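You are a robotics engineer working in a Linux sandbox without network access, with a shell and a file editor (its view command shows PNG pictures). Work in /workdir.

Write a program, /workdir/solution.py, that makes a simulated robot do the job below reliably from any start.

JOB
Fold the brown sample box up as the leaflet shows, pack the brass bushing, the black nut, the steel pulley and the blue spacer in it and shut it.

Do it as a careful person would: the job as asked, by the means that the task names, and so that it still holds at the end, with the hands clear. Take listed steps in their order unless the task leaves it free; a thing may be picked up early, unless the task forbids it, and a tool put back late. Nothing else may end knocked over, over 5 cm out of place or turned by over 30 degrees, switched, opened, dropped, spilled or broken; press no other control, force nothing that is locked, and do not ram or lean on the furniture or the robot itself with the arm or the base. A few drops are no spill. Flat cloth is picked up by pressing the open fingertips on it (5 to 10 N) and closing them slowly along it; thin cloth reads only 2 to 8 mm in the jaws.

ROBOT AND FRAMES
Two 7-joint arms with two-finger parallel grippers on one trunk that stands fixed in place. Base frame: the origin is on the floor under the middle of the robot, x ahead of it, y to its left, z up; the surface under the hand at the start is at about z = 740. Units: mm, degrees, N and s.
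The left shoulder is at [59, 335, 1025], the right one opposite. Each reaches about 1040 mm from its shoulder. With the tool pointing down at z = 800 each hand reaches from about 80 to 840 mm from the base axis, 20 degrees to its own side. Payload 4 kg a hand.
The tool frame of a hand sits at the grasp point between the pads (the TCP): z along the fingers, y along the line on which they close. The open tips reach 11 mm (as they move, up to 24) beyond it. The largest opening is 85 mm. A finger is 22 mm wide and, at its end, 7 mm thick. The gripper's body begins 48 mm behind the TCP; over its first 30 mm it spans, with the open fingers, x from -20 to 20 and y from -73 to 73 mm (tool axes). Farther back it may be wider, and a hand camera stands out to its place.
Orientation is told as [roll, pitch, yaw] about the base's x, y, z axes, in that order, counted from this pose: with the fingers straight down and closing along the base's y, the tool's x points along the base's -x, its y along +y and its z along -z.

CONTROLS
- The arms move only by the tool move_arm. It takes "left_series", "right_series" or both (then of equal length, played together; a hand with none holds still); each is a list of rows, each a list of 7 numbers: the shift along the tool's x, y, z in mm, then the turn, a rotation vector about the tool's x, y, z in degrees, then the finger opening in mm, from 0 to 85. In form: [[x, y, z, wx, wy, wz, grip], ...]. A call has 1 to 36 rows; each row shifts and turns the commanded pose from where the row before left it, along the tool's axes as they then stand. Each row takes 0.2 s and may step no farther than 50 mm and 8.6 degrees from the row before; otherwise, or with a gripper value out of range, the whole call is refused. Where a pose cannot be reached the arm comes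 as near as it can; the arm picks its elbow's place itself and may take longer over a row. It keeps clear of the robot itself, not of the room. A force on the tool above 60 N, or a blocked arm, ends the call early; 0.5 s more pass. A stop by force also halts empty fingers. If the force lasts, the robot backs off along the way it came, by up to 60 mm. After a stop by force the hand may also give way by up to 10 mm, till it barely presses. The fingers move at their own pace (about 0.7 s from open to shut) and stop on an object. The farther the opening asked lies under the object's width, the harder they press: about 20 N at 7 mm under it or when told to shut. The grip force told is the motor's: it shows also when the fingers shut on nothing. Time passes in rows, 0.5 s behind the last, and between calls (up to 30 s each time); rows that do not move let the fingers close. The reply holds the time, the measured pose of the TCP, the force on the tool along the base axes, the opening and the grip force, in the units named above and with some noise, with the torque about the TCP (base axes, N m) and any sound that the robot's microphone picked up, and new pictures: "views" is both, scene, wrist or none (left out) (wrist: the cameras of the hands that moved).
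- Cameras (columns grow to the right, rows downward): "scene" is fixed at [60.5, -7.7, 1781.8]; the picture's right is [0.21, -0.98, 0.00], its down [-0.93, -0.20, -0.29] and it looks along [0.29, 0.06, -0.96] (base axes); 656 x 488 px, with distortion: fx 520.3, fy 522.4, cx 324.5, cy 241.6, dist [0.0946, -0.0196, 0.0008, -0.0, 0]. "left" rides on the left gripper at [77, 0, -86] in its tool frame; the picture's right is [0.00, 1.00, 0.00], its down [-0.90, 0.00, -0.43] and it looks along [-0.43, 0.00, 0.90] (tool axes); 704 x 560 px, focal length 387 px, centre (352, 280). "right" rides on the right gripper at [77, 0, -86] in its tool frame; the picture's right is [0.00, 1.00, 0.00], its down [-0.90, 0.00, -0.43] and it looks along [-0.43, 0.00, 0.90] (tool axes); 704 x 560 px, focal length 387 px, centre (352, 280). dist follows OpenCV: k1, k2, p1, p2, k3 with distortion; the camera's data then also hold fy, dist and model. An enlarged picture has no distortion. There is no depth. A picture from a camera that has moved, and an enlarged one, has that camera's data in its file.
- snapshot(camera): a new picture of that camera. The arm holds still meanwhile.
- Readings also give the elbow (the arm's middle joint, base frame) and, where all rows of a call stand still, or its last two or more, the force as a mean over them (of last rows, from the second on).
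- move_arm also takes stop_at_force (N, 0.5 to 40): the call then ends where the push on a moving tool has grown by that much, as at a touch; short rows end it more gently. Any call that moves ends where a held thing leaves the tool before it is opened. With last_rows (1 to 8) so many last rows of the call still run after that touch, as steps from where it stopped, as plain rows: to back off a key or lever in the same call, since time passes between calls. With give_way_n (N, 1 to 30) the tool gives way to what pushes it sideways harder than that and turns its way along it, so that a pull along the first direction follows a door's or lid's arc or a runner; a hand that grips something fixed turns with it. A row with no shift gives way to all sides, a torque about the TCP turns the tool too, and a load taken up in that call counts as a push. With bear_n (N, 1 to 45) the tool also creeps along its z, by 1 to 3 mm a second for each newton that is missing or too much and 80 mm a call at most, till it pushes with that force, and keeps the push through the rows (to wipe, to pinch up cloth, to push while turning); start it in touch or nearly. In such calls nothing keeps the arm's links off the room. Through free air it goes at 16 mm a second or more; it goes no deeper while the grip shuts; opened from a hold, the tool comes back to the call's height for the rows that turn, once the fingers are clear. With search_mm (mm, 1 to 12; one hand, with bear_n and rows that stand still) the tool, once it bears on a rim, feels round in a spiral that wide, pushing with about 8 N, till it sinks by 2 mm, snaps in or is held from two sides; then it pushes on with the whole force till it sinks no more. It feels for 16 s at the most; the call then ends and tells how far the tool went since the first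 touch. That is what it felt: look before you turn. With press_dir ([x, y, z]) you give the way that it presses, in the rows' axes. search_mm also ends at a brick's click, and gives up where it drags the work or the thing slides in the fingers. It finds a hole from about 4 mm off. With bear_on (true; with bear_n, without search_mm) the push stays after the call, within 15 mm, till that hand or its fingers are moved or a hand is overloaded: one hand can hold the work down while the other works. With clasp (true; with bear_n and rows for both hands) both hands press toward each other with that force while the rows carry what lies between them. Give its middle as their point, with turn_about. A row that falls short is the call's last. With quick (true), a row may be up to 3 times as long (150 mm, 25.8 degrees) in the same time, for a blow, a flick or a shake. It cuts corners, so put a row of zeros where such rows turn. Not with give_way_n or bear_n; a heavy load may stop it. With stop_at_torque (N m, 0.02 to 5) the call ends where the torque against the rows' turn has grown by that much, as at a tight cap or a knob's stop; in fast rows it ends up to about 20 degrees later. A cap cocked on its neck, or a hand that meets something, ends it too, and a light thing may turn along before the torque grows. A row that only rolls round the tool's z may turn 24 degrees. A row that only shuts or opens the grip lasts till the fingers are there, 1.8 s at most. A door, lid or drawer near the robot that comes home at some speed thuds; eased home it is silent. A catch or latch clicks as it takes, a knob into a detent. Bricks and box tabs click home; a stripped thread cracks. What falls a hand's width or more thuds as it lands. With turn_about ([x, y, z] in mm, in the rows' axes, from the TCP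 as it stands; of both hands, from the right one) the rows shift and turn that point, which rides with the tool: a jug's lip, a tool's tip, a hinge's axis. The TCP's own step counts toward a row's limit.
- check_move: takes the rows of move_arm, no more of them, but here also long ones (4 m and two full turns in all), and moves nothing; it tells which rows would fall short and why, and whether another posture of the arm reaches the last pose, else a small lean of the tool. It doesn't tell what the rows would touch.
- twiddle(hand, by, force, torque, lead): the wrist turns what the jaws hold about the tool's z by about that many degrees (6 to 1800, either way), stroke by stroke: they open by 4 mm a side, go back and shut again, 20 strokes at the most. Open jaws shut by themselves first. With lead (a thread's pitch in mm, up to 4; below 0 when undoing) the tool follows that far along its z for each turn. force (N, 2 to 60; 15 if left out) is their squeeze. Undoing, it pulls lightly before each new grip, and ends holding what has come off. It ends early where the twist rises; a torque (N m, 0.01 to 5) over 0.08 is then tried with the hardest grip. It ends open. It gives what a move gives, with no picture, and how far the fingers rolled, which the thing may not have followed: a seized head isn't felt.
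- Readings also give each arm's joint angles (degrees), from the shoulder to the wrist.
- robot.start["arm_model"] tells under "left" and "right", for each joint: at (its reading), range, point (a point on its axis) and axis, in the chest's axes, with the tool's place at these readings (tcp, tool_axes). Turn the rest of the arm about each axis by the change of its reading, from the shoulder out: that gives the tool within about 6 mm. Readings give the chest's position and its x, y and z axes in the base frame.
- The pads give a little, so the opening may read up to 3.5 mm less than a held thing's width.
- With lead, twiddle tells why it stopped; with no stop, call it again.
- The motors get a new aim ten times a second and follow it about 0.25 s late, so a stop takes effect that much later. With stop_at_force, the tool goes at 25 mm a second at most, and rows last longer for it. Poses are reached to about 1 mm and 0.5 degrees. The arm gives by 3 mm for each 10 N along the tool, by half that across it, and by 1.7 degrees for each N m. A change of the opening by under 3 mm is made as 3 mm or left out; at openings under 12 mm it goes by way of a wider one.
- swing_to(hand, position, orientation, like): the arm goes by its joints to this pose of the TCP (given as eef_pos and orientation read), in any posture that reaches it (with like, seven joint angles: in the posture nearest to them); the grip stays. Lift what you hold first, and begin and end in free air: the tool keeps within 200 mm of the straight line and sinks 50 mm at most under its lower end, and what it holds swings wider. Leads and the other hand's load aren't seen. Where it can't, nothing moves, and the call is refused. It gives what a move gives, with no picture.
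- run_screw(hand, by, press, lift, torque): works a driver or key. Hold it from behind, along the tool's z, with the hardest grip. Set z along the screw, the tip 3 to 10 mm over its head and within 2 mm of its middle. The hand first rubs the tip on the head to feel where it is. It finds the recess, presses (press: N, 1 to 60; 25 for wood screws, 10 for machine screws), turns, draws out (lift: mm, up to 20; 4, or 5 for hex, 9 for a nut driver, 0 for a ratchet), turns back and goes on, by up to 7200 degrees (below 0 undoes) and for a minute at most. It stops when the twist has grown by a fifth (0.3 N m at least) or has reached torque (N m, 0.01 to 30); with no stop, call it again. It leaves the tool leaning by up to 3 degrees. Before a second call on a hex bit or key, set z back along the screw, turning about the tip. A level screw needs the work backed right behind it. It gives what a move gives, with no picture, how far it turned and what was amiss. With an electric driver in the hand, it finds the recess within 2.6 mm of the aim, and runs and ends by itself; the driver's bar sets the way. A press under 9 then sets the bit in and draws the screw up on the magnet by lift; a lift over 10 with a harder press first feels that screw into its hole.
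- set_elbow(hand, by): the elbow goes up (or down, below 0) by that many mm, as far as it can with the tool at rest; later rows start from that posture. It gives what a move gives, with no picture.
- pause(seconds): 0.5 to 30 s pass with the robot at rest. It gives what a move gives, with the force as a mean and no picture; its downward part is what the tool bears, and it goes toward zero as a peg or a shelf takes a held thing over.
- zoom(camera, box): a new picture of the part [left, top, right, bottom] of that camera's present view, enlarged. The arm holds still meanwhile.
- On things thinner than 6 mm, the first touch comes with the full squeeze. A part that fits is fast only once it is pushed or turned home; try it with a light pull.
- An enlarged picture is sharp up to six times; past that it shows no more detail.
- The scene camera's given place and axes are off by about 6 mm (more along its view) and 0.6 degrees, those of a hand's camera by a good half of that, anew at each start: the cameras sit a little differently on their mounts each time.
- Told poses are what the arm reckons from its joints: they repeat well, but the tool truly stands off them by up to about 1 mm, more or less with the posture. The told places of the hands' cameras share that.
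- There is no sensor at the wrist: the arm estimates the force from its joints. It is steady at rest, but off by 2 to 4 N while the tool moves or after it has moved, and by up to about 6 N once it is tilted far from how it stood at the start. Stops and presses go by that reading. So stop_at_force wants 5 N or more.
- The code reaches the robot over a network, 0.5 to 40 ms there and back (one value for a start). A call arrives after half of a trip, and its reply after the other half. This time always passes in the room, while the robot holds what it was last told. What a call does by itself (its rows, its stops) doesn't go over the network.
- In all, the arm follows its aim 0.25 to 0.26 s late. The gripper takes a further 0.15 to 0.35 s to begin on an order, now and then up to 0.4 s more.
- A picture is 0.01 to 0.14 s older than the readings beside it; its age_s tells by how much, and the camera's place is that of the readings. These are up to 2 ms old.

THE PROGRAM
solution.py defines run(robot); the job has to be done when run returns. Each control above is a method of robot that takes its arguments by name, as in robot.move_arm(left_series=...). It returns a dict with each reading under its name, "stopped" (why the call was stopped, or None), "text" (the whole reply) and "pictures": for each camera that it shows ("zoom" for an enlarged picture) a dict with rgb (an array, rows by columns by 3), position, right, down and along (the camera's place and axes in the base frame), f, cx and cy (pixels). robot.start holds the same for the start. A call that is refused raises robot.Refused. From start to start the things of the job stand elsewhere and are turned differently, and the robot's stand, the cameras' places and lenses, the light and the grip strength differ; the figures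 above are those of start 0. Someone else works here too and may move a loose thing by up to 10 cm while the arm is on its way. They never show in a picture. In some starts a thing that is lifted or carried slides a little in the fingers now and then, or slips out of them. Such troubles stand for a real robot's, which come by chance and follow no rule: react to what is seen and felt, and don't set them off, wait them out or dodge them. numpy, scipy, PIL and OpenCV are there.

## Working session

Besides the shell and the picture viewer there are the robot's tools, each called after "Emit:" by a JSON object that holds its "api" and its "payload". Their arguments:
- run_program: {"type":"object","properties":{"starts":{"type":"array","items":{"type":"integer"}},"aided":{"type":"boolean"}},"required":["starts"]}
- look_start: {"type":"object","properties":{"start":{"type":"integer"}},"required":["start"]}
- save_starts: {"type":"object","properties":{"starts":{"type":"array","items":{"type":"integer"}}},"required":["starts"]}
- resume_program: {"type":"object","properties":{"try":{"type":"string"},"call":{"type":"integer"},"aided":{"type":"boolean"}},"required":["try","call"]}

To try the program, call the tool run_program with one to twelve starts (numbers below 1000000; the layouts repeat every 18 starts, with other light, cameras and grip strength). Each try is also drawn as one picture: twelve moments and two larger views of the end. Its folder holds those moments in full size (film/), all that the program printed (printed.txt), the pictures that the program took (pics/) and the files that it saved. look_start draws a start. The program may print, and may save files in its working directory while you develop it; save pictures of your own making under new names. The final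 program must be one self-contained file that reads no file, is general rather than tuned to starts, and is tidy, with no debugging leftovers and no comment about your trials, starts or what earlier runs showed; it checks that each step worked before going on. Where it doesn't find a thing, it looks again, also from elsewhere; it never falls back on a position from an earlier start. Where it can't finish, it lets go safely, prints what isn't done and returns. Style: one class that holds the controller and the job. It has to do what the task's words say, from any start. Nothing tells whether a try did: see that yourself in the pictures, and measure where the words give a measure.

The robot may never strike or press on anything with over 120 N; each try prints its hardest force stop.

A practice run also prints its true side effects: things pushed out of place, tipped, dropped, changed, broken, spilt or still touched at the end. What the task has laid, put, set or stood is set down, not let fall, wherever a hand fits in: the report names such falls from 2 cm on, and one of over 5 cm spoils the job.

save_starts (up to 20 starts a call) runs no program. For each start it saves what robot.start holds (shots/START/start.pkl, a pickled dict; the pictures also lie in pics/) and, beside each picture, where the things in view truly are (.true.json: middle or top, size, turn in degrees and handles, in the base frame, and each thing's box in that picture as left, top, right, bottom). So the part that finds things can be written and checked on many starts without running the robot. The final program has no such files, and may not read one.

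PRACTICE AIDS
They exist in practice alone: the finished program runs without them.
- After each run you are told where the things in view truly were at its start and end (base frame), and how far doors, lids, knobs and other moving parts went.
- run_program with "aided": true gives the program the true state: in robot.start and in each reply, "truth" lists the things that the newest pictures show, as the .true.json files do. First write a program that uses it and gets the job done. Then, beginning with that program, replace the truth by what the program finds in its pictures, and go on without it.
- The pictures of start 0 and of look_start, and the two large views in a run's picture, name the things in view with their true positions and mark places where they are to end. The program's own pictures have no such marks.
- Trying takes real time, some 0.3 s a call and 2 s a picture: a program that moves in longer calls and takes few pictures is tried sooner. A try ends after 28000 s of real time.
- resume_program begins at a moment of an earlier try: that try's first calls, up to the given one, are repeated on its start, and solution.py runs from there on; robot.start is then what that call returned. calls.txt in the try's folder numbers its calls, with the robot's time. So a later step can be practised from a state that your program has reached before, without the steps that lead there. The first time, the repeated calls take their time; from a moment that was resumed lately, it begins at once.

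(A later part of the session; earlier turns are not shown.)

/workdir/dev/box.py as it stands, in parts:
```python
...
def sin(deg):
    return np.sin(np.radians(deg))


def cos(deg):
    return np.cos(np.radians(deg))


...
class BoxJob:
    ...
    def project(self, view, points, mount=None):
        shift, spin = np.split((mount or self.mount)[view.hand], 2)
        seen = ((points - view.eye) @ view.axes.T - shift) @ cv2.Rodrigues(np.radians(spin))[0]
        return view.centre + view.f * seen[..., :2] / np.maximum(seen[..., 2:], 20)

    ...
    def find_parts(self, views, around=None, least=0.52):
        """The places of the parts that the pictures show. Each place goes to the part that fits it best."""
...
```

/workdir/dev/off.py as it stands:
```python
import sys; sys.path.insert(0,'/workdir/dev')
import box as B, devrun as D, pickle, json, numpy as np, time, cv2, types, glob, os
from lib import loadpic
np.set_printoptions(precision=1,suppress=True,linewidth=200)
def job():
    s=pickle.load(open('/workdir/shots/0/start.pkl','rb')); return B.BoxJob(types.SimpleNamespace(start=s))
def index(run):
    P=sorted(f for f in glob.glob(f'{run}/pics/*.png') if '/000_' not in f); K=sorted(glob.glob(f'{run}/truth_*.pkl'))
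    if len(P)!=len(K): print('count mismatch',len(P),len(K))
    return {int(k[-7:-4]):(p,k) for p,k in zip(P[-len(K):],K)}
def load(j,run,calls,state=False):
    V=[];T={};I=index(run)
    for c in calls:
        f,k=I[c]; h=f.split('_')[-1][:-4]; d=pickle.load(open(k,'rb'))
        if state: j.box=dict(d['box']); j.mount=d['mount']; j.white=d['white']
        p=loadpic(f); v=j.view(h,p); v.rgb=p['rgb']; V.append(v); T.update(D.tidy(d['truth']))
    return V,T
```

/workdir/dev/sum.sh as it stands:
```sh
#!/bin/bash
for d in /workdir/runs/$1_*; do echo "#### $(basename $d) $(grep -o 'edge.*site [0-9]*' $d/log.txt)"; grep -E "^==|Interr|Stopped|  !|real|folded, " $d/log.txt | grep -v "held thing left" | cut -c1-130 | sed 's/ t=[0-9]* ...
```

Emit:
{"api": "run_program", "payload": {"starts": [17,0,3,5,12,15,16,2], "aided": true}}

```text
start 17: the program ran to its end; ended at 1316 s after 592 calls; force stops 0; side effects: none; picture: runs/066_start17/film.png
truly, at the start (base frame, mm): brown sample box middle [509.0, -28.0, 741.0], turned -5.0 degrees; brass bushing middle [431.0, 341.0, 750.0], turned -6.0 degrees; brown sample box inside top [509.0, -27.0, 743.0], turned -5.0 degrees; black nut middle [720.0, 322.0, 748.0], turned 85.0 degrees; steel pulley middle [591.0, -392.0, 749.0], turned -105.0 degrees; blue spacer middle [752.0, -218.0, 749.0], turned -139.0 degrees; brown sample box inner wall middle [495.0, -183.0, 741.0], turned to 0.0 degrees (shut 90.0, open 0.0); brown sample box wall top middle [497.0, -156.0, 741.0], turned to -0.0 degrees (shut 90.0, open 0.0); brown sample box front wall middle [500.0, -129.0, 741.0], turned to -0.0 degrees (shut 90.0, open 0.0); brown sample box right front ear middle [605.0, -140.0, 741.0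], turned to -0.0 degrees (shut 90.0, open 0.0); brown sample box left front ear middle [395.0, -121.0, 741.0], turned to -0.0 degrees (shut 90.0, open 0.0); brown sample box lid flap middle [534.0, 258.0, 741.0], turned to 0.0 degrees (shut 90.0, open 0.0); brown sample box lid middle [526.0, 167.0, 741.0], turned to 0.0 degrees (shut 90.0, open 0.0); brown sample box left lid wing middle [431.0, 179.0, 741.0], turned to 0.0 degrees (shut 90.0, open 0.0); brown sample box right lid wing middle [621.0, 162.0, 741.0], turned to 0.0 degrees (shut 90.0, open 0.0); brown sample box right side middle [614.0, -38.0, 741.0], turned to -0.0 degrees (shut 90.0, open 0.0)
truly, at the end (base frame, mm): brown sample box wall top middle [538.0, -110.0, 790.0], turned to 88.4 degrees (shut 90.0, open 0.0); brown sample box lid flap middle [538.0, -101.0, 772.0], turned to 87.9 degrees (shut 90.0, open 0.0); brown sample box front wall middle [538.0, -113.0, 766.0], turned to 89.4 degrees (shut 90.0, open 0.0); brown sample box lid middle [541.0, -29.0, 791.0], turned to 91.6 degrees (shut 90.0, open 0.0); brown sample box left lid wing middle [464.0, -30.0, 773.0], turned to 92.2 degrees (shut 90.0, open 0.0); brown sample box left side middle [459.0, -33.0, 766.0], turned to 90.3 degrees (shut 90.0, open 0.0); brown sample box right lid wing middle [616.0, -35.0, 773.0], turned to 94.4 degrees (shut 90.0, open 0.0); brown sample box right side middle [622.0, -39.0, 766.0], turned to 90.3 degrees (shut 90.0, open 0.0); brown sample box back wall middle [543.0, 41.0, 766.0], turned to 87.4 degrees (shut 90.0, open 0.0)
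truly, parts that move: brown sample box inner wall turns from 90 (shut) to 0 (open) degrees: 0 at the start, -1 to 97.7 on the way, 90.7 at the end; brown sample box wall top turns from 90 (shut) to 0 (open) degrees: -0 at the start, -0 to 98.5 on the way, 88.4 at the end; brown sample box front wall turns from 90 (shut) to 0 (open) degrees: -0 at the start, -0.1 to 90.7 on the way, 89.4 at the end; brown sample box right front ear turns from 90 (shut) to 0 (open) degrees: -0 at the start, -73.2 to 158.7 on the way, 89.6 at the end; brown sample box left front ear turns from 90 (shut) to 0 (open) degrees: -0 at the start, -75.2 to 158.2 on the way, 89.6 at the end; brown sample box lid flap turns from 90 (shut) to 0 (open) degrees: 0 at the start, 0 to 140.1 on the way, 87.9 at the end; brown sample box lid turns from 90 (shut) to 0 (open) degrees: 0 at the start, -0.2 to 92.1 on the way, 91.6 at the end; brown sample box left lid wing turns from 90 (shut) to 0 (open) degrees: 0 at the start, 0 to 156.7 on the way, 92.2 at the end

start 0: the program ran to its end; ended at 1119 s after 463 calls; force stops 0; side effects: none; picture: runs/066_start0/film.png
truly, at the start (base frame, mm): brown sample box middle [398.0, 67.0, 741.0], turned 153.0 degrees; brass bushing middle [356.0, 457.0, 750.0], turned 89.0 degrees; brown sample box inside top [397.0, 66.0, 743.0], turned 153.0 degrees; black nut middle [428.0, 307.0, 748.0], turned 138.0 degrees; steel pulley middle [579.0, -226.0, 749.0], turned 157.0 degrees; blue spacer middle [393.0, -310.0, 749.0], turned 96.0 degrees; brown sample box left back ear middle [445.0, -70.0, 741.0], turned to 0.0 degrees (shut 90.0, open 0.0); brown sample box inner wall middle [469.0, 205.0, 741.0], turned to 0.0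 degrees (shut 90.0, open 0.0); brown sample box wall top middle [456.0, 181.0, 741.0], turned to -0.0 degrees (shut 90.0, open 0.0); brown sample box left lid wing middle [391.0, -153.0, 741.0], turned to 0.0 degrees (shut 90.0, open 0.0); brown sample box front wall middle [444.0, 157.0, 741.0], turned to -0.0 degrees (shut 90.0, open 0.0); leaflet middle [690.0, 98.0, 873.0], turned -92.0 degrees; brown sample box left side middle [491.0, 19.0, 741.0], turned to -0.0 degrees (shut 90.0, open 0.0); brown sample box back wall middle [351.0, -22.0, 741.0], turned to -0.0 degrees (shut 90.0, open 0.0); brown sample box left front ear middle [538.0, 110.0, 741.0], turned to -0.0 degrees (shut 90.0, open 0.0); brown sample box lid middle [308.0, -107.0, 741.0], turned to 0.0 degrees (shut 90.0, open 0.0)
truly, at the end (base frame, mm): brown sample box wall top middle [397.0, 109.0, 790.0], turned to 85.8 degrees (shut 90.0, open 0.0); brown sample box lid flap middle [397.0, 100.0, 773.0], turned to 88.0 degrees (shut 90.0, open 0.0); brown sample box front wall middle [397.0, 112.0, 766.0], turned to 89.4 degrees (shut 90.0, open 0.0); brown sample box inner wall middle [397.0, 105.0, 766.0], turned to 93.3 degrees (shut 90.0, open 0.0); brown sample box lid middle [395.0, 28.0, 791.0], turned to 91.5 degrees (shut 90.0, open 0.0); brown sample box right lid wing middle [319.0, 34.0, 773.0], turned to 92.9 degrees (shut 90.0, open 0.0); brown sample box right side middle [314.0, 38.0, 766.0], turned to 90.2 degrees (shut 90.0, open 0.0); brown sample box left lid wing middle [470.0, 29.0, 773.0], turned to 95.0 degrees (shut 90.0, open 0.0); brown sample box left side middle [476.0, 33.0, 766.0], turned to 90.2 degrees (shut 90.0, open 0.0); brown sample box back wall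 middle [393.0, -42.0, 766.0], turned to 87.4 degrees (shut 90.0, open 0.0); leaflet middle [690.0, 98.0, 873.0], turned -92.0 degrees
truly, parts that move: brown sample box left back ear turns from 90 (shut) to 0 (open) degrees: 0 at the start, -75.9 to 159.1 on the way, 91 at the end; brown sample box inner wall turns from 90 (shut) to 0 (open) degrees: 0 at the start, -0.6 to 100.3 on the way, 93.3 at the end; brown sample box wall top turns from 90 (shut) to 0 (open) degrees: -0 at the start, -0 to 97.9 on the way, 85.8 at the end; brown sample box left lid wing turns from 90 (shut) to 0 (open) degrees: 0 at the start, 0 to 161.4 on the way, 95 at the end; brown sample box front wall turns from 90 (shut) to 0 (open) degrees: -0 at the start, -0 to 90.6 on the way, 89.4 at the end; brown sample box left side turns from 90 (shut) to 0 (open) degrees: -0 at the start, -0 to 160.1 on the way, 90.2 at the end; brown sample box back wall turns from 90 (shut) to 0 (open) degrees: -0 at the start, -0.1 to 91.1 on the way, 87.4 at the end; brown sample box left front ear turns from 90 (shut) to 0 (open) degrees: -0 at the start, -76 to 157.5 on the way, 89.6 at the end

start 3: the program ran to its end; ended at 1285 s after 542 calls; force stops 1, the hardest at 60 N; side effects: none; picture: runs/066_start3/film.png
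truly, at the start (base frame, mm): brown sample box middle [385.0, 141.0, 741.0], turned 5.0 degrees; brass bushing middle [518.0, 502.0, 750.0], turned -176.0 degrees; brown sample box inside top [385.0, 143.0, 743.0], turned 5.0 degrees; black nut middle [575.0, 376.0, 748.0], turned -138.0 degrees; steel pulley middle [382.0, -255.0, 749.0], turned 53.0 degrees; blue spacer middle [620.0, 88.0, 749.0], turned -141.0 degrees; brown sample box inner wall middle [397.0, -14.0, 741.0], turned to 0.0 degrees (shut 90.0, open 0.0); brown sample box wall top middle [395.0, 13.0, 741.0], turned to -0.0 degrees (shut 90.0, open 0.0); brown sample box right front ear middle [498.0, 47.0, 741.0], turned to -0.0 degrees (shut 90.0, open 0.0); brown sample box front wall middle [393.0, 40.0, 741.0], turned to -0.0 degrees (shut 90.0, open 0.0); brown sample box right lid wing middle [464.0, 347.0, 741.0], turned to 0.0 degrees (shut 90.0, open 0.0); brown sample box lid flap middle [362.0, 427.0, 741.0], turned to 0.0 degrees (shut 90.0, open 0.0); brown sample box lid middle [369.0, 336.0, 741.0], turned to 0.0 degrees (shut 90.0, open 0.0); brown sample box left front ear middle [288.0, 30.0, 741.0], turned to -0.0 degrees (shut 90.0, open 0.0); brown sample box right back ear middle [482.0, 249.0, 741.0], turned to 0.0 degrees (shut 90.0, open 0.0); brown sample box right side middle [490.0, 149.0, 741.0], turned to -0.0 degrees (shut 90.0, open 0.0)
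truly, at the end (base frame, mm): brown sample box wall top middle [463.0, -113.0, 790.0], turned to 87.3 degrees (shut 90.0, open 0.0); brown sample box lid flap middle [463.0, -104.0, 775.0], turned to 88.5 degrees (shut 90.0, open 0.0); brown sample box front wall middle [463.0, -116.0, 766.0], turned to 89.4 degrees (shut 90.0, open 0.0); brown sample box inner wall middle [463.0, -109.0, 766.0], turned to 91.8 degrees (shut 90.0, open 0.0); brown sample box lid middle [465.0, -32.0, 792.0], turned to 90.8 degrees (shut 90.0, open 0.0); brown sample box left lid wing middle [388.0, -34.0, 774.0], turned to 91.4 degrees (shut 90.0, open 0.0); brown sample box left side middle [383.0, -37.0, 766.0], turned to 90.2 degrees (shut 90.0, open 0.0); brown sample box right lid wing middle [540.0, -37.0, 774.0], turned to 94.3 degrees (shut 90.0, open 0.0); brown sample box right side middle [546.0, -41.0, 766.0], turned to 90.0 degrees (shut 90.0, open 0.0); brown sample box back wall middle [466.0, 39.0, 766.0], turned to 87.3 degrees (shut 90.0, open 0.0); blue hose plug middle [408.0, -499.0, 748.0], turned -180.0 degrees; green hose plug middle [452.0, -499.0, 748.0], turned -180.0 degrees; black hose plug middle [364.0, -499.0, 748.0], turned -180.0 degrees; red hose plug middle [320.0, -499.0, 748.0], turned -180.0 degrees; leaflet middle [795.0, 112.0, 873.0], turned -86.0 degrees
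truly, parts that move: brown sample box inner wall turns from 90 (shut) to 0 (open) degrees: 0 at the start, -0.8 to 100.6 on the way, 91.8 at the end; brown sample box wall top turns from 90 (shut) to 0 (open) degrees: -0 at the start, -0.1 to 97.3 on the way, 87.3 at the end; brown sample box right front ear turns from 90 (shut) to 0 (open) degrees: -0 at the start, -74.2 to 157.5 on the way, 89.6 at the end; brown sample box front wall turns from 90 (shut) to 0 (open) degrees: -0 at the start, -0 to 90.7 on the way, 89.4 at the end; brown sample box right lid wing turns from 90 (shut) to 0 (open) degrees: 0 at the start, 0 to 160.3 on the way, 94.3 at the end; brown sample box lid flap turns from 90 (shut) to 0 (open) degrees: 0 at the start, 0 to 139.9 on the way, 88.5 at the end; brown sample box lid turns from 90 (shut) to 0 (open) degrees: 0 at the start, -0.2 to 91.3 on the way, 90.8 at the end; brown sample box left front ear turns from 90 (shut) to 0 (open) degrees: -0 at the start, -74.8 to 160.9 on the way, 89.6 at the end

start 5: the program ran to its end; ended at 1264 s after 555 calls; force stops 0; side effects: none; picture: runs/066_start5/film.png
truly, at the start (base frame, mm): brown sample box middle [501.0, 57.0, 741.0], turned -144.0 degrees; brass bushing middle [489.0, 419.0, 750.0], turned 67.0 degrees; brown sample box inside top [502.0, 55.0, 743.0], turned -144.0 degrees; black nut middle [564.0, 343.0, 748.0], turned -149.0 degrees; steel pulley middle [558.0, -265.0, 749.0], turned -56.0 degrees; blue spacer middle [637.0, -320.0, 749.0], turned 120.0 degrees; brown sample box left front ear middle [525.0, 202.0, 741.0], turned to -0.0 degrees (shut 90.0, open 0.0); brown sample box wall top middle [424.0, 160.0, 741.0], turned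 to -0.0 degrees (shut 90.0, open 0.0); brown sample box inner wall middle [408.0, 181.0, 741.0], turned to 0.0 degrees (shut 90.0, open 0.0); brown sample box front wall middle [441.0, 138.0, 741.0], turned to -0.0 degrees (shut 90.0, open 0.0); brown sample box left side middle [586.0, 119.0, 741.0], turned to -0.0 degrees (shut 90.0, open 0.0); brown sample box right back ear middle [475.0, -87.0, 741.0], turned to 0.0 degrees (shut 90.0, open 0.0); brown sample box right lid wing middle [542.0, -160.0, 741.0], turned to 0.0 degrees (shut 90.0, open 0.0); brown sample box right side middle [415.0, -6.0, 741.0], turned to 0.0 degrees (shut 90.0, open 0.0); brown sample box back wall middle [560.0, -25.0, 741.0], turned to -0.0 degrees (shut 90.0, open 0.0); brown sample box right front ear middle [355.0, 76.0, 741.0], turned to -0.0 degrees (shut 90.0, open 0.0)
truly, at the end (base frame, mm): brown sample box wall top middle [476.0, 111.0, 790.0], turned to 87.5 degrees (shut 90.0, open 0.0); brown sample box lid flap middle [476.0, 102.0, 774.0], turned to 88.3 degrees (shut 90.0, open 0.0); brown sample box front wall middle [476.0, 114.0, 766.0], turned to 89.4 degrees (shut 90.0, open 0.0); brown sample box lid middle [479.0, 30.0, 791.0], turned to 91.1 degrees (shut 90.0, open 0.0); brown sample box right lid wing middle [403.0, 31.0, 773.0], turned to 92.4 degrees (shut 90.0, open 0.0); brown sample box right side middle [397.0, 34.0, 766.0], turned to 90.3 degrees (shut 90.0, open 0.0); brown sample box left lid wing middle [554.0, 36.0, 773.0], turned to 94.1 degrees (shut 90.0, open 0.0); brown sample box left side middle [560.0, 40.0, 766.0], turned to 90.2 degrees (shut 90.0, open 0.0); brown sample box back wall middle [482.0, -41.0, 766.0], turned to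 87.4 degrees (shut 90.0, open 0.0); leaflet middle [798.0, 192.0, 873.0], turned -74.0 degrees; red hose plug middle [420.0, -549.0, 748.0], turned 180.0 degrees; black hose plug middle [464.0, -549.0, 748.0], turned 180.0 degrees; blue hose plug middle [508.0, -549.0, 748.0], turned 180.0 degrees; green hose plug middle [552.0, -549.0, 748.0], turned 180.0 degrees
truly, parts that move: brown sample box left front ear turns from 90 (shut) to 0 (open) degrees: -0 at the start, -74.4 to 155.7 on the way, 89.6 at the end; brown sample box wall top turns from 90 (shut) to 0 (open) degrees: -0 at the start, -0 to 97.7 on the way, 87.5 at the end; brown sample box inner wall turns from 90 (shut) to 0 (open) degrees: 0 at the start, -0.8 to 99.4 on the way, 91.6 at the end; brown sample box front wall turns from 90 (shut) to 0 (open) degrees: -0 at the start, -0.1 to 90.7 on the way, 89.4 at the end; brown sample box left side turns from 90 (shut) to 0 (open) degrees: -0 at the start, -0 to 159.6 on the way, 90.2 at the end; brown sample box right back ear turns from 90 (shut) to 0 (open) degrees: 0 at the start, -73.8 to 167.6 on the way, 91 at the end; brown sample box right lid wing turns from 90 (shut) to 0 (open) degrees: 0 at the start, 0 to 157.1 on the way, 92.4 at the end; brown sample box right side turns from 90 (shut) to 0 (open) degrees: 0 at the start, 0 to 159.4 on the way, 90.3 at the end

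start 12: the program ran to its end; ended at 1203 s after 523 calls; force stops 0; side effects: none; picture: runs/066_start12/film.png
truly, at the start (base frame, mm): brown sample box middle [414.0, 45.0, 741.0], turned -178.0 degrees; brass bushing middle [615.0, 244.0, 750.0], turned 145.0 degrees; brown sample box inside top [414.0, 43.0, 743.0], turned -178.0 degrees; black nut middle [607.0, 132.0, 748.0], turned -98.0 degrees; steel pulley middle [294.0, -296.0, 749.0], turned -67.0 degrees; blue spacer middle [400.0, -359.0, 749.0], turned 98.0 degrees; brown sample box lid flap middle [422.0, -242.0, 741.0], turned to 0.0 degrees (shut 90.0, open 0.0); brown sample box left front ear middle [517.0, 150.0, 741.0], turned to -0.0 degrees (shut 90.0, open 0.0); brown sample box left lid wing middle [515.0, -152.0, 741.0], turned to 0.0 degrees (shut 90.0, open 0.0); brown sample box lid middle [419.0, -151.0, 741.0], turned to 0.0 degrees (shut 90.0, open 0.0); brown sample box inner wall middle [410.0, 200.0, 741.0], turned to 0.0 degrees (shut 90.0, open 0.0); brown sample box wall top middle [411.0, 173.0, 741.0], turned to -0.0 degrees (shut 90.0, open 0.0); brown sample box front wall middle [411.0, 146.0, 741.0], turned to -0.0 degrees (shut 90.0, open 0.0); brown sample box right lid wing middle [324.0, -157.0, 741.0], turned to 0.0 degrees (shut 90.0, open 0.0); brown sample box left side middle [520.0, 48.0, 741.0], turned to -0.0 degrees (shut 90.0, open 0.0); brown sample box back wall middle [417.0, -56.0, 741.0], turned to -0.0 degrees (shut 90.0, open 0.0)
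truly, at the end (base frame, mm): brown sample box inside top [450.0, 32.0, 743.0], turned -178.0 degrees; brown sample box wall top middle [447.0, 107.0, 790.0], turned to 86.7 degrees (shut 90.0, open 0.0); brown sample box lid flap middle [447.0, 99.0, 770.0], turned to 87.3 degrees (shut 90.0, open 0.0); brown sample box front wall middle [447.0, 110.0, 766.0], turned to 89.4 degrees (shut 90.0, open 0.0); brown sample box inner wall middle [447.0, 103.0, 766.0], turned to 92.4 degrees (shut 90.0, open 0.0); brown sample box lid middle [450.0, 26.0, 789.0], turned to 92.4 degrees (shut 90.0, open 0.0); brown sample box right lid wing middle [373.0, 27.0, 771.0], turned to 91.3 degrees (shut 90.0, open 0.0); brown sample box right side middle [368.0, 30.0, 766.0], turned to 90.4 degrees (shut 90.0, open 0.0); brown sample box left lid wing middle [525.0, 32.0, 771.0], turned to 95.1 degrees (shut 90.0, open 0.0); brown sample box left side middle [531.0, 36.0, 766.0], turned to 90.4 degrees (shut 90.0, open 0.0); brown sample box back wall middle [452.0, -44.0, 766.0], turned to 87.6 degrees (shut 90.0, open 0.0); leaflet middle [747.0, -17.0, 873.0], turned -91.0 degrees
truly, parts that move: brown sample box lid flap turns from 90 (shut) to 0 (open) degrees: 0 at the start, 0 to 141.8 on the way, 87.3 at the end; brown sample box left front ear turns from 90 (shut) to 0 (open) degrees: -0 at the start, -75 to 159.3 on the way, 89.6 at the end; brown sample box left lid wing turns from 90 (shut) to 0 (open) degrees: 0 at the start, 0 to 161.4 on the way, 95.1 at the end; brown sample box lid turns from 90 (shut) to 0 (open) degrees: 0 at the start, -0.1 to 92.4 on the way, 92.4 at the end; brown sample box inner wall turns from 90 (shut) to 0 (open) degrees: 0 at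 the start, -0.8 to 99.7 on the way, 92.4 at the end; brown sample box wall top turns from 90 (shut) to 0 (open) degrees: -0 at the start, -0 to 98.4 on the way, 86.7 at the end; brown sample box front wall turns from 90 (shut) to 0 (open) degrees: -0 at the start, -0 to 90.7 on the way, 89.4 at the end; brown sample box right lid wing turns from 90 (shut) to 0 (open) degrees: 0 at the start, 0 to 155.3 on the way, 91.3 at the end

start 15: the program ran to its end; ended at 1172 s after 500 calls; force stops 0; side effects: none; picture: runs/066_start15/film.png
truly, at the start (base frame, mm): brown sample box middle [482.0, 12.0, 741.0], turned -179.0 degrees; brass bushing middle [529.0, 275.0, 750.0], turned 60.0 degrees; brown sample box inside top [482.0, 10.0, 743.0], turned -179.0 degrees; black nut middle [406.0, 284.0, 748.0], turned -50.0 degrees; steel pulley middle [311.0, -339.0, 749.0], turned 165.0 degrees; blue spacer middle [532.0, -352.0, 749.0], turned 38.0 degrees; brown sample box inner wall middle [478.0, 167.0, 741.0], turned to 0.0 degrees (shut 90.0, open 0.0); brown sample box wall top middle [479.0, 140.0, 741.0], turned to -0.0 degrees (shut 90.0, open 0.0); brown sample box front wall middle [479.0, 113.0, 741.0], turned to -0.0 degrees (shut 90.0, open 0.0); brown sample box lid flap middle [488.0, -275.0, 741.0], turned to 0.0 degrees (shut 90.0, open 0.0); brown sample box left front ear middle [585.0, 117.0, 741.0], turned to -0.0 degrees (shut 90.0, open 0.0); brown sample box lid middle [486.0, -184.0, 741.0], turned to 0.0 degrees (shut 90.0, open 0.0); brown sample box left lid wing middle [581.0, -185.0, 741.0], turned to 0.0 degrees (shut 90.0, open 0.0); brown sample box right lid wing middle [391.0, -190.0, 741.0], turned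 to 0.0 degrees (shut 90.0, open 0.0); leaflet middle [721.0, 32.0, 873.0], turned -84.0 degrees; brown sample box right front ear middle [374.0, 112.0, 741.0], turned to -0.0 degrees (shut 90.0, open 0.0)
truly, at the end (base frame, mm): brown sample box wall top middle [405.0, 109.0, 790.0], turned to 86.3 degrees (shut 90.0, open 0.0); brown sample box lid flap middle [406.0, 101.0, 774.0], turned to 88.2 degrees (shut 90.0, open 0.0); brown sample box front wall middle [405.0, 113.0, 766.0], turned to 89.4 degrees (shut 90.0, open 0.0); brown sample box inner wall middle [406.0, 105.0, 766.0], turned to 92.8 degrees (shut 90.0, open 0.0); brown sample box lid middle [406.0, 29.0, 791.0], turned to 91.2 degrees (shut 90.0, open 0.0); brown sample box right lid wing middle [330.0, 31.0, 773.0], turned to 91.8 degrees (shut 90.0, open 0.0); brown sample box right side middle [325.0, 35.0, 766.0], turned to 90.3 degrees (shut 90.0, open 0.0); brown sample box left lid wing middle [482.0, 33.0, 773.0], turned to 94.4 degrees (shut 90.0, open 0.0); brown sample box left side middle [488.0, 37.0, 766.0], turned to 90.3 degrees (shut 90.0, open 0.0); brown sample box back wall middle [407.0, -42.0, 766.0], turned to 87.4 degrees (shut 90.0, open 0.0); leaflet middle [721.0, 32.0, 873.0], turned -84.0 degrees
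truly, parts that move: brown sample box inner wall turns from 90 (shut) to 0 (open) degrees: 0 at the start, -0.7 to 101.1 on the way, 92.8 at the end; brown sample box wall top turns from 90 (shut) to 0 (open) degrees: -0 at the start, -0 to 98.5 on the way, 86.3 at the end; brown sample box front wall turns from 90 (shut) to 0 (open) degrees: -0 at the start, -0 to 90.7 on the way, 89.4 at the end; brown sample box lid flap turns from 90 (shut) to 0 (open) degrees: 0 at the start, 0 to 140 on the way, 88.2 at the end; brown sample box left front ear turns from 90 (shut) to 0 (open) degrees: -0 at the start, -75.2 to 157.5 on the way, 89.6 at the end; brown sample box lid turns from 90 (shut) to 0 (open) degrees: 0 at the start, -0.1 to 92.1 on the way, 91.2 at the end; brown sample box left lid wing turns from 90 (shut) to 0 (open) degrees: 0 at the start, 0 to 160.3 on the way, 94.4 at the end; brown sample box right lid wing turns from 90 (shut) to 0 (open) degrees: 0 at the start, 0 to 156.1 on the way, 91.8 at the end

start 16: the program ran to its end; ended at 1254 s after 543 calls; force stops 0; side effects: none; picture: runs/066_start16/film.png
truly, at the start (base frame, mm): brown sample box middle [407.0, -123.0, 741.0], turned -144.0 degrees; brass bushing middle [519.0, 238.0, 750.0], turned 55.0 degrees; brown sample box inside top [408.0, -125.0, 743.0], turned -144.0 degrees; black nut middle [451.0, 287.0, 748.0], turned 3.0 degrees; steel pulley middle [512.0, -468.0, 749.0], turned 180.0 degrees; blue spacer middle [324.0, -360.0, 749.0], turned -114.0 degrees; brown sample box lid flap middle [576.0, -356.0, 741.0], turned to 0.0 degrees (shut 90.0, open 0.0); brown sample box right lid wing middle [447.0, -341.0, 741.0], turned to 0.0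 degrees (shut 90.0, open 0.0); brown sample box lid middle [522.0, -282.0, 741.0], turned to 0.0 degrees (shut 90.0, open 0.0); brown sample box left front ear middle [432.0, 22.0, 741.0], turned to -0.0 degrees (shut 90.0, open 0.0); brown sample box right back ear middle [380.0, -266.0, 741.0], turned to 0.0 degrees (shut 90.0, open 0.0); brown sample box left side middle [493.0, -61.0, 741.0], turned to -0.0 degrees (shut 90.0, open 0.0); brown sample box left lid wing middle [601.0, -229.0, 741.0], turned to 0.0 degrees (shut 90.0, open 0.0); brown sample box back wall middle [466.0, -205.0, 741.0], turned to -0.0 degrees (shut 90.0, open 0.0); brown sample box inner wall middle [316.0, 2.0, 741.0], turned to 0.0 degrees (shut 90.0, open 0.0); brown sample box wall top middle [332.0, -20.0, 741.0], turned to -0.0 degrees (shut 90.0, open 0.0)
truly, at the end (base frame, mm): brown sample box wall top middle [444.0, 104.0, 790.0], turned to 87.5 degrees (shut 90.0, open 0.0); brown sample box lid flap middle [444.0, 95.0, 774.0], turned to 88.4 degrees (shut 90.0, open 0.0); brown sample box front wall middle [444.0, 107.0, 766.0], turned to 89.4 degrees (shut 90.0, open 0.0); brown sample box inner wall middle [444.0, 100.0, 766.0], turned to 91.7 degrees (shut 90.0, open 0.0); brown sample box lid middle [445.0, 23.0, 792.0], turned to 91.0 degrees (shut 90.0, open 0.0); brown sample box right lid wing middle [369.0, 25.0, 773.0], turned to 93.3 degrees (shut 90.0, open 0.0); brown sample box right side middle [364.0, 29.0, 766.0], turned to 90.4 degrees (shut 90.0, open 0.0); brown sample box left lid wing middle [521.0, 28.0, 773.0], turned to 93.9 degrees (shut 90.0, open 0.0); brown sample box left side middle [526.0, 31.0, 766.0], turned to 90.3 degrees (shut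 90.0, open 0.0); brown sample box back wall middle [446.0, -48.0, 766.0], turned to 87.3 degrees (shut 90.0, open 0.0)
truly, parts that move: brown sample box lid flap turns from 90 (shut) to 0 (open) degrees: 0 at the start, 0 to 140 on the way, 88.4 at the end; brown sample box right lid wing turns from 90 (shut) to 0 (open) degrees: 0 at the start, 0 to 158.4 on the way, 93.3 at the end; brown sample box lid turns from 90 (shut) to 0 (open) degrees: 0 at the start, -0.1 to 92.1 on the way, 91 at the end; brown sample box left front ear turns from 90 (shut) to 0 (open) degrees: -0 at the start, -74.2 to 157.2 on the way, 89.6 at the end; brown sample box right back ear turns from 90 (shut) to 0 (open) degrees: 0 at the start, -76.6 to 160.1 on the way, 90.9 at the end; brown sample box left side turns from 90 (shut) to 0 (open) degrees: -0 at the start, -0 to 159.5 on the way, 90.3 at the end; brown sample box left lid wing turns from 90 (shut) to 0 (open) degrees: 0 at the start, 0 to 159.5 on the way, 93.9 at the end; brown sample box back wall turns from 90 (shut) to 0 (open) degrees: -0 at the start, -0.1 to 91 on the way, 87.3 at the end

start 2: the program ran to its end; ended at 1174 s after 507 calls; force stops 0; side effects: none; picture: runs/066_start2/film.png
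truly, at the start (base frame, mm): brown sample box middle [401.0, -33.0, 741.0], turned 172.0 degrees; brass bushing middle [296.0, 250.0, 750.0], turned -139.0 degrees; brown sample box inside top [401.0, -34.0, 743.0], turned 172.0 degrees; black nut middle [458.0, 258.0, 748.0], turned -18.0 degrees; steel pulley middle [514.0, -327.0, 749.0], turned 147.0 degrees; blue spacer middle [470.0, -452.0, 749.0], turned -40.0 degrees; brown sample box left lid wing middle [469.0, -243.0, 741.0], turned to 0.0 degrees (shut 90.0, open 0.0); brown sample box lid flap middle [362.0, -317.0, 741.0], turned to 0.0 degrees (shut 90.0, open 0.0); brown sample box left back ear middle [492.0, -146.0, 741.0], turned to 0.0 degrees (shut 90.0, open 0.0); leaflet middle [656.0, 48.0, 873.0], turned -89.0 degrees; brown sample box inner wall middle [423.0, 121.0, 741.0], turned to 0.0 degrees (shut 90.0, open 0.0); brown sample box wall top middle [419.0, 94.0, 741.0], turned to -0.0 degrees (shut 90.0, open 0.0); brown sample box lid middle [375.0, -227.0, 741.0], turned to 0.0 degrees (shut 90.0, open 0.0); brown sample box front wall middle [415.0, 67.0, 741.0], turned to -0.0 degrees (shut 90.0, open 0.0); brown sample box left front ear middle [520.0, 54.0, 741.0], turned to -0.0 degrees (shut 90.0, open 0.0); brown sample box right front ear middle [311.0, 83.0, 741.0], turned to -0.0 degrees (shut 90.0, open 0.0)
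truly, at the end (base frame, mm): brown sample box wall top middle [359.0, 122.0, 790.0], turned to 86.8 degrees (shut 90.0, open 0.0); brown sample box lid flap middle [359.0, 114.0, 775.0], turned to 88.7 degrees (shut 90.0, open 0.0); brown sample box front wall middle [359.0, 125.0, 766.0], turned to 89.4 degrees (shut 90.0, open 0.0); brown sample box inner wall middle [359.0, 118.0, 766.0], turned to 92.4 degrees (shut 90.0, open 0.0); brown sample box lid middle [359.0, 41.0, 792.0], turned to 90.6 degrees (shut 90.0, open 0.0); brown sample box right lid wing middle [283.0, 45.0, 774.0], turned to 93.5 degrees (shut 90.0, open 0.0); brown sample box right side middle [278.0, 49.0, 766.0], turned to 90.3 degrees (shut 90.0, open 0.0); brown sample box left lid wing middle [435.0, 45.0, 774.0], turned to 94.4 degrees (shut 90.0, open 0.0); brown sample box left side middle [440.0, 48.0, 766.0], turned to 90.4 degrees (shut 90.0, open 0.0); brown sample box back wall middle [359.0, -29.0, 766.0], turned to 87.3 degrees (shut 90.0, open 0.0); leaflet middle [656.0, 48.0, 873.0], turned -89.0 degrees
truly, parts that move: brown sample box left lid wing turns from 90 (shut) to 0 (open) degrees: 0 at the start, 0 to 160.3 on the way, 94.4 at the end; brown sample box lid flap turns from 90 (shut) to 0 (open) degrees: 0 at the start, 0 to 142.6 on the way, 88.7 at the end; brown sample box left back ear turns from 90 (shut) to 0 (open) degrees: 0 at the start, -74.9 to 161.5 on the way, 90.9 at the end; brown sample box inner wall turns from 90 (shut) to 0 (open) degrees: 0 at the start, -0.6 to 100.6 on the way, 92.4 at the end; brown sample box wall top turns from 90 (shut) to 0 (open) degrees: -0 at the start, -0 to 98.3 on the way, 86.8 at the end; brown sample box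 lid turns from 90 (shut) to 0 (open) degrees: 0 at the start, -0.2 to 91.7 on the way, 90.6 at the end; brown sample box front wall turns from 90 (shut) to 0 (open) degrees: -0 at the start, -0.2 to 90.7 on the way, 89.4 at the end; brown sample box left front ear turns from 90 (shut) to 0 (open) degrees: -0 at the start, -75 to 156.6 on the way, 89.6 at the end
```

```bash
cd /workdir; cp dev/box.py dev/box_v4.py; dev/sum.sh 066
```

```text
#### 066_start0 edge 196.0 far 584.0 site 382
nut aside @18;spacer aside @37;sliding the blank @56;far side @75;near side @100;back ears @126;front ears @150;bending the front wall @175;locking the front wall @196;  !211  heard: click, click;back wall @227;far wing @252;near wing @277;flap @301;lowering the tray @327;p1 @338;p2 @362;p3 @386;p4 @412;shutting the lid @438;The box is folded, packed and shut.;end @463;real 1992 cpu 35;
#### 066_start12 edge 244.0 far 644.0 site 430
  !elbow 1 [224.1, 373.1, 1410.1] [257.8, -497.9, 1356.0];bushing aside @18;nut aside @37;pulley aside @56;sliding the blank @75;far side @95;near side @121;back ears @147;front ears @172;bending the front wall @197;locking the front wall @217;  !232  heard: click, click;back wall @249;far wing @275;near wing @301;flap @326;lowering the tray @352;p1 @363;INT p1: the brass bushing is not in the fingers;p1 @381;p2 @421;p3 @445;p4 @471;shutting the lid @497;The box is folded, packed and shut.;end @523;real 2042 cpu 42;
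#### 066_start15 edge 196.0 far 596.0 site 394
bushing aside @18;nut aside @37;sliding the blank @56;far side @75;near side @100;back ears @126;front ears @150;bending the front wall @175;locking the front wall @195;back wall @226;far wing @251;near wing @276;flap @300;lowering the tray @326;p1 @337;p2 @361;p3 @385;INT p3: the steel pulley is not in the fingers;p3 @406;p4 @448;shutting the lid @474;The box is folded, packed and shut.;end @500;real 2138 cpu 40;
#### 066_start16 edge 244.0 far 704.0 site 430
bushing aside @18;nut aside @37;sliding the blank @56;  !elbow 69 [364.3, 462.0, 1283.9] [275.1, -219.0, 1369.0];  !elbow 71 [319.9, 476.0, 1322.1] [256.9, -215.1, 1379.0];sliding the blank @76;far side @95;near side @120;back ears @146;back ears @171;front ears @190;bending the front wall @215;locking the front wall @235;  !250  heard: click, click;back wall @268;far wing @293;near wing @319;flap @344;lowering the tray @370;p1 @381;p2 @405;INT p2: the black nut is not in the fingers;p2 @426;p3 @466;p4 @492;shutting the lid @518;The box is folded, packed and shut.;end @543;real 2283 cpu 44;
#### 066_start17 edge 392.0 far 710.0 site 508
sliding the blank @18;far side @38;near side @64;sliding the blank @64;back ears @112;sliding the blank @112;front ears @158;bending the front wall @183;locking the front wall @204;  !223  heard: click, click;back wall @239;far wing @265;near wing @291;flap @316;lowering the tray @342;p1 @353;  !365  left hand out of reach, approached as far as the arm can: row 19 (row 19: joint 4 at its end (1 is at the shoulder); short;p1 @379;INT p1: the brass bushing is not in the fingers;p1 @399;p2 @437;  !449  left hand out of reach, approached as far as the arm can: row 18 (row 18: joint 4 at its end (1 is at the shoulder); short;p2 @463;p3 @484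;INT p3: the steel pulley is not in the fingers;p3 @502;p4 @542;  !544  right hand out of reach, approached as far as the arm can: row 7 (row 7: joint 4 at its end (1 is at the shoulder); short ;  !swing 544 right sag 0 dev [58.8  9.2 36.7] err 10.6 t 3.1 [  9.7  67.4  20.5   3.  -21.2 108.9  -9.2];shutting the lid @566;The box is folded, packed and shut.;end @591;real 2222 cpu 50;
#### 066_start2 edge 196.0 far 548.0 site 346
bushing aside @18;nut aside @37;pulley aside @56;sliding the blank @75;far side @95;near side @120;back ears @145;front ears @169;bending the front wall @193;locking the front wall @213;  !230  heard: click, click;back wall @246;far wing @271;near wing @296;flap @320;lowering the tray @345;p1 @356;p2 @380;p3 @404;p4 @430;INT p4: it has moved;p4 @444;INT p4: it has moved;p4 @456;shutting the lid @482;The box is folded, packed and shut.;end @507;real 2197 cpu 38;
#### 066_start3 edge 244.0 far 680.0 site 430
pulley aside @18;spacer aside @37;sliding the blank @56;far side @75;near side @100;  !112 stopped in row 10 (right hand): the force on the tool passed its limit at 60 N (the readin;INT near side: stopped in row 10 (right hand): the force on the tool passed its limit at 60 N (the readi;near side @120;back ears @146;front ears @171;bending the front wall @196;bending the front wall @217;locking the front wall @238;  !253  heard: click, click;back wall @268;far wing @294;near wing @320;flap @345;lowering the tray @371;p1 @382;p2 @408;p3 @434;INT p3: the steel pulley is not in the fingers;p3 @452;p4 @492;shutting the lid @516;The box is folded, packed and shut.;end @542;real 2359 cpu 44;
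#### 066_start5 edge 340.0 far 652.0 site 450
  !elbow 1 [285.0, 445.0, 1360.7] [213.1, -327.0, 1417.1];pulley aside @18;sliding the blank @37;sliding the blank @59;far side @78;near side @104;spacer aside @104;sliding the blank @123;back ears @170;sliding the blank @170;front ears @215;bending the front wall @240;bending the front wall @261;locking the front wall @282;back wall @316;far wing @342;near wing @368;flap @393;lowering the tray @419;p1 @430;p2 @454;p3 @478;p4 @504;shutting the lid @530;The box is folded, packed and shut.;end @555;real 2189 cpu 41;
```

View /workdir/runs/066_start17/film.png

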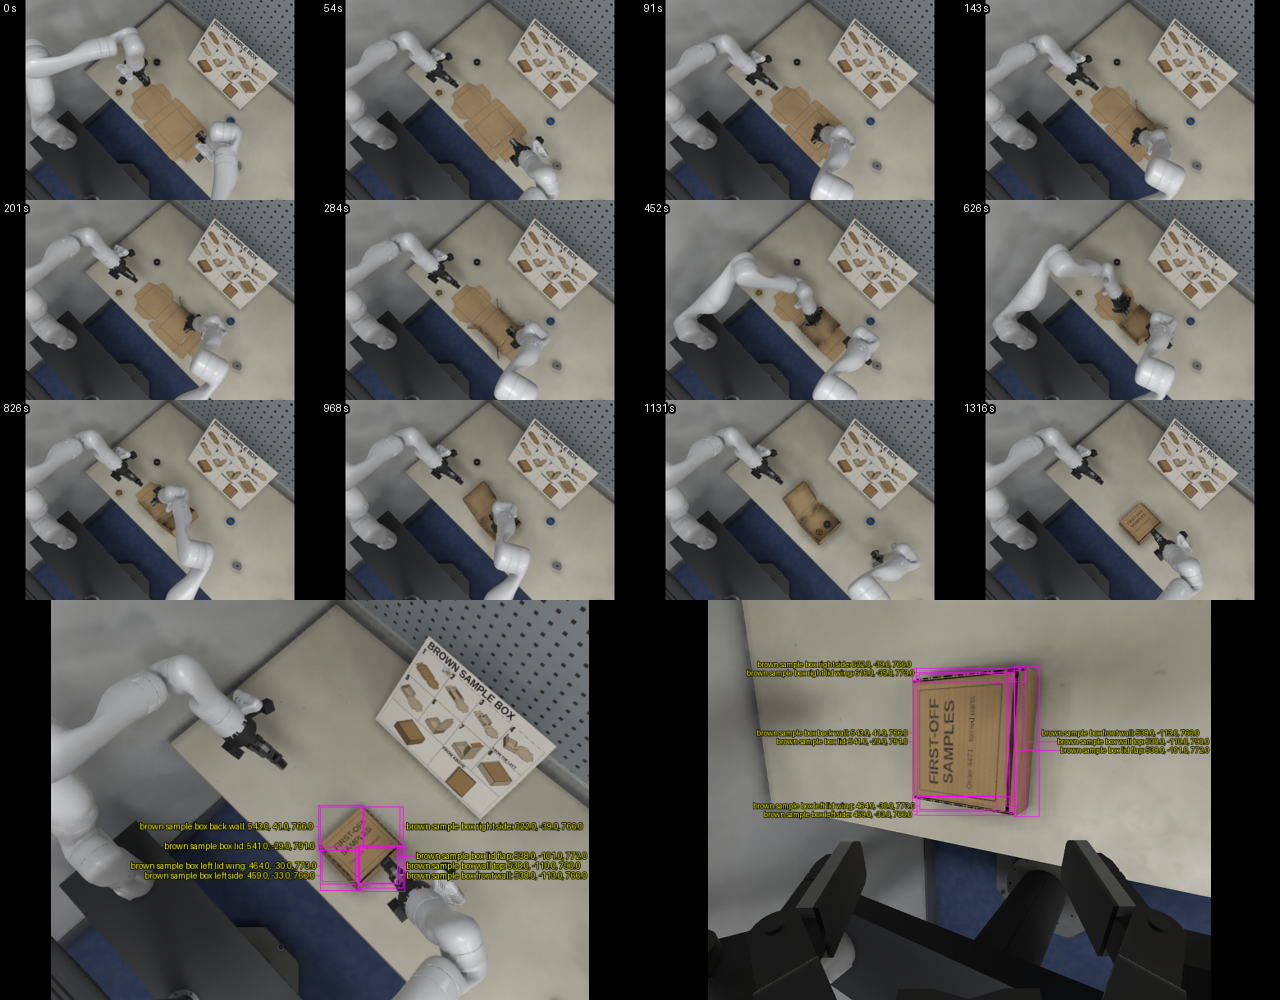

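```bash
cd /workdir; awk '/packing part 1/{p=1} /shutting/{p=0} p' runs/066_start17/log.txt | cut -c1-210| grep -v "seen 0.9\|seen 1.0"; echo ===2;  awk '/packing part 4/{p=1} /shutting/{p=0} p' runs/066_start2/log.txt | cut -c1-170; echo ===16; awk '/back ears/{p=1} /front ears/{p=0} p' runs/066_start16/log.txt | cut -c1-170; echo ===3; awk '/near side/{p=1} /back ears/{p=0} /bending/{p=1} /locking/{p=0} p' runs/066_start3/log.txt | cut -c1-150; grep -h -A3 "near side @" runs/066_start{0,12,15,16,2}/log.txt | grep lifted
```

```text
== packing part 1 of 4 @353 t=914
357   part hing 1.02 [ 2.5 -2.5]
359   part hing 1.02 [ 1.5 -2. ]
362 width 25.7:  
  !365  left hand out of reach, approached as far as the arm can: row 19 (row 19: joint 4 at its end (1 is at the shoulder); short by 20.0 mm and 0.0 degrees)
369 confirm 1.00 0.1: bw=44  
372 down 7.7 w 25.7:  
    dict_values([0.7, 0.2, 0.2, 0.18]) set()
== packing part 1 of 4 @379 t=955
383   part hing 0.79 [6.3 0.3]
385   part hing 0.8 [15.8  0.8]
388 width 0.0:  
  !389 stopped in row 2 (right hand): the held thing left the tool; the commanded pose is now the
Interrupted while packing part 1 of 4: the brass bushing is not in the fingers
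== packing part 1 of 4 @399 t=985
419   part hing 0.74 [ 6.  -0.5]
421   part hing 0.76 [2. 0.]
424 width 25.1:  
430 down 6.4 w 25.1:  
    dict_values([0.75, 0.19, 0.14, 0.14]) {'brass bushing'}
== packing part 2 of 4 @437 t=1052
441   part  nut 1.15 [ 2.5 -2. ]
443   part  nut 1.17 [ 1.5 -3. ]
446 width 39.7:  
  !449  left hand out of reach, approached as far as the arm can: row 18 (row 18: joint 4 at its end (1 is at the shoulder); short by 16.0 mm and 0.0 degrees)
456 down 7.1 w 39.7:  
    dict_values([0.96, 0.88, 0.18, 0.15]) {'brass bushing'}
== packing part 2 of 4 @463 t=1091
467   part  nut 1.1 [ 0.9 -1. ]
469   part  nut 1.0 [ 1.4 -2. ]
472 width 39.7:  
477 down 4.6 w 39.7:  
    dict_values([1.07, 0.92, 0.2, 0.15]) {'black nut', 'brass bushing'}
== packing part 3 of 4 @484 t=1123
488   part lley 1.48 [1.5 0. ]
490   part lley 1.36 [2.  0.5]
493 width 0.0:  
Interrupted while packing part 3 of 4: the steel pulley is not in the fingers
== packing part 3 of 4 @502 t=1149
522   part lley 1.47 [ 2.  -0.5]
524   part lley 1.42 [2.5 0. ]
527 width 43.1:  
532 confirm 1.00 1.5:  
535 down 5.3 w 43.1:  
    dict_values([1.38, 0.92, 0.66, 0.33]) {'black nut', 'brass bushing', 'steel pulley'}
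== packing part 4 of 4 @542 t=1221
  !544  right hand out of reach, approached as far as the arm can: row 7 (row 7: joint 4 at its end (1 is at the shoulder); short by 11.0 mm and 1.0 degrees)
  !swing 544 right sag 0 dev [58.8  9.2 36.7] err 10.6 t 3.1 [  9.7  67.4  20.5   3.  -21.2 108.9  -9.2]
546   part acer 1.2 [ 1.5 -1. ]
548   part acer 1.08 [ 2.  -0.5]
551 width 40.9:  
556 confirm 0.99 1.6: lbe=92  
559 down 7.1 w 40.9:  
    dict_values([1.35, 1.16, 1.0, 0.47]) {'blue spacer', 'black nut', 'brass bushing', 'steel pulley'}
===2
== packing part 4 of 4 @430 t=1035
434   part acer 1.22 [-0.5  3. ]
436   part acer 1.19 [12.  1.]
Interrupted while packing part 4 of 4: it has moved
444 seen 0.96 : err[ 0.2  2.  -0.6] 
== packing part 4 of 4 @444 t=1054
448   part acer 1.19 [-1.   2.5]
Interrupted while packing part 4 of 4: it has moved
456 seen 0.96 : err[ 0.   2.1 -0.6] 
== packing part 4 of 4 @456 t=1069
460   part acer 1.18 [-0.5  1.5]
462   part acer 1.19 [0. 2.]
465 width 41.6:  
475 down 6.1 w 41.6:  
    dict_values([1.35, 1.18, 0.95, 0.46]) {'brass bushing', 'steel pulley', 'black nut', 'blue spacer'}
482 seen 0.97 : err[ 0.1  2.1 -0.6] 
===16
== folding the back ears @146 t=302
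152 press 10.5 tip -1.2:  l[-3  4 21]
171 seen 0.99 fbe:95/nan nbe:69/nan fs:86/86 ns:88/88: rs=88 ls=86 err[ 0.7  0.2 -0.1] 
== folding the back ears @171 t=372
177 press 10.6 tip -1.2: rbe=94 lbe=94  l[-3  3 19]
190 seen 1.00 fbe:94/nan nbe:92/nan fs:86/86 ns:88/88: err[0.9 0.2 0. ] 
===3
== folding the near side @100 t=202
106 press 20.7 tip -1.4: rbe=-41  r[-8 -5 37]
  !112 stopped in row 10 (right hand): the force on the tool passed its limit at 60 N (the readin
Interrupted while folding the near side: stopped in row 10 (right hand): the force on the tool passed its limit at 60 N (the readings are from after t
120 seen 0.99 ns:0/0 nfe:-1/0 nbe:1/nan: err[0.1 1.7 0.1] 
== folding the near side @120 t=251
126 press 19.9 tip -1.6:  r[-8 -4 36]
132 given 1.5:  l[-15   1   4] r[ 0 -2 34]
134 lifted 6.1: ls=43  l[-13   0   6] r[ 4 -1 32]
139 folded: ls=160 lbe=-75 lfe=-75  l[-2  1 11] r[ 4  0 32]
146 seen 0.99 ns:94/94 nfe:-42/-41 nbe:-41/-41: lfe=-41 ls=94 lbe=-41 err[0.  1.6 0.2] 
== bending the front wall @196 t=464
202 press 12.1 tip -2.1:  l[-4  3 19]
207 squeeze 3.2:  l[-3  2 18] r[-1 -6  4]
217 seen 0.99 fw:1/0 rim:13/18: rim=18 err[-0.2  1.9  0.2] 
== bending the front wall @217 t=524
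223 press 11.5 tip -2.0:  l[-4  4 19]
228 squeeze 4.8:  l[-1  3 18] r[-1 -4  5]
238 seen 0.99 fw:7/7 rim:33/20: rim=20 fw=7 err[0.3 1.6 0.1] 
114 lifted 4.2: rs=41  l[ 2  2 35] r[-14  -3   7]
135 lifted 3.0: rs=39  l[ 2  2 34] r[-16  -4   8]
114 lifted 2.7: rs=40  l[ 4  2 36] r[-17  -3   7]
134 lifted 5.6: rs=42  l[ 3  2 34] r[-15  -4   8]
133 lifted 3.0: rs=43  l[ 3  3 36] r[-14  -2   9]
```

```bash
cd /workdir/dev; cat > t15.py <<'E'
from off import *
j=job(); ims=[]
for run,c in (('066_start17',383),('066_start17',385),('066_start17',419),('066_start17',421),('064_start25',447),('064_start25',449)):
    V,T=load(j,'/workdir/runs/'+run,[c],True); v=V[0]; t=T['brass bushing']; p=np.array(t['centre'][:2],float)
    f=j.find_parts(V,p).get('brass bushing'); print(run,c,t['centre'],t['tilt'],t['size'],f-p,j.last_score)
    im=cv2.cvtColor(v.rgb,cv2.COLOR_RGB2BGR); u=j.project(v,np.array([*p,763.])); x,y=int(u[0]),int(u[1]); k=4
    im=cv2.copyMakeBorder(im,100,100,100,100,0)[y+100-75:y+100+75,x+100-75:x+100+75]; im=cv2.resize(im,None,fx=k,fy=k,interpolation=cv2.INTER_CUBIC)
    for q,col in((p,(0,255,0)),(f,(0,0,255))):
        a=np.linspace(0,6.3,24); P=np.stack([q[0]+13*np.cos(a),q[1]+13*np.sin(a),0*a+(763 if q is p else 760.3)],-1)
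        for w in (j.project(v,P)-[x-75,y-75])*k: cv2.circle(im,(int(w[0]),int(w[1])),1,col,-1)
    ims.append(im)
cv2.imwrite('/workdir/pics/a.png',np.vstack([np.hstack(ims[:3]),np.hstack(ims[3:])]))
E
python t15.py
```

```text
066_start17 383 [510.0, -40.0, 753.0] 0 [38.0, 38.0, 20.0] [6.5 0.5] {'brass bushing': 0.66, 'blue spacer': 0.18, 'black nut': 0.16, 'steel pulley': 0.16}
066_start17 385 [510.0, -40.0, 753.0] 0 [38.0, 38.0, 20.0] [0.5 0.5] {'brass bushing': 0.65, 'black nut': 0.16, 'blue spacer': 0.15, 'steel pulley': 0.15}
066_start17 419 [501.0, -39.0, 753.0] 0 [38.0, 38.0, 20.0] [6.5 0.5] {'brass bushing': 0.61, 'steel pulley': 0.16, 'blue spacer': 0.15, 'black nut': 0.14}
066_start17 421 [501.0, -39.0, 753.0] 0 [38.0, 38.0, 20.0] [2.  0.5] {'brass bushing': 0.63, 'blue spacer': 0.17, 'black nut': 0.16, 'steel pulley': 0.14}
064_start25 447 [396.0, 186.0, 750.0] 0 [38.0, 38.0, 20.0] [ 5. -1.] {'brass bushing': 0.73, 'blue spacer': 0.1, 'black nut': 0.07, 'steel pulley': 0.07}
064_start25 449 [396.0, 186.0, 750.0] 0 [38.0, 38.0, 20.0] [ 0.5 -1. ] {'brass bushing': 0.76, 'black nut': 0.3, 'blue spacer': 0.29, 'steel pulley': 0.22}
```

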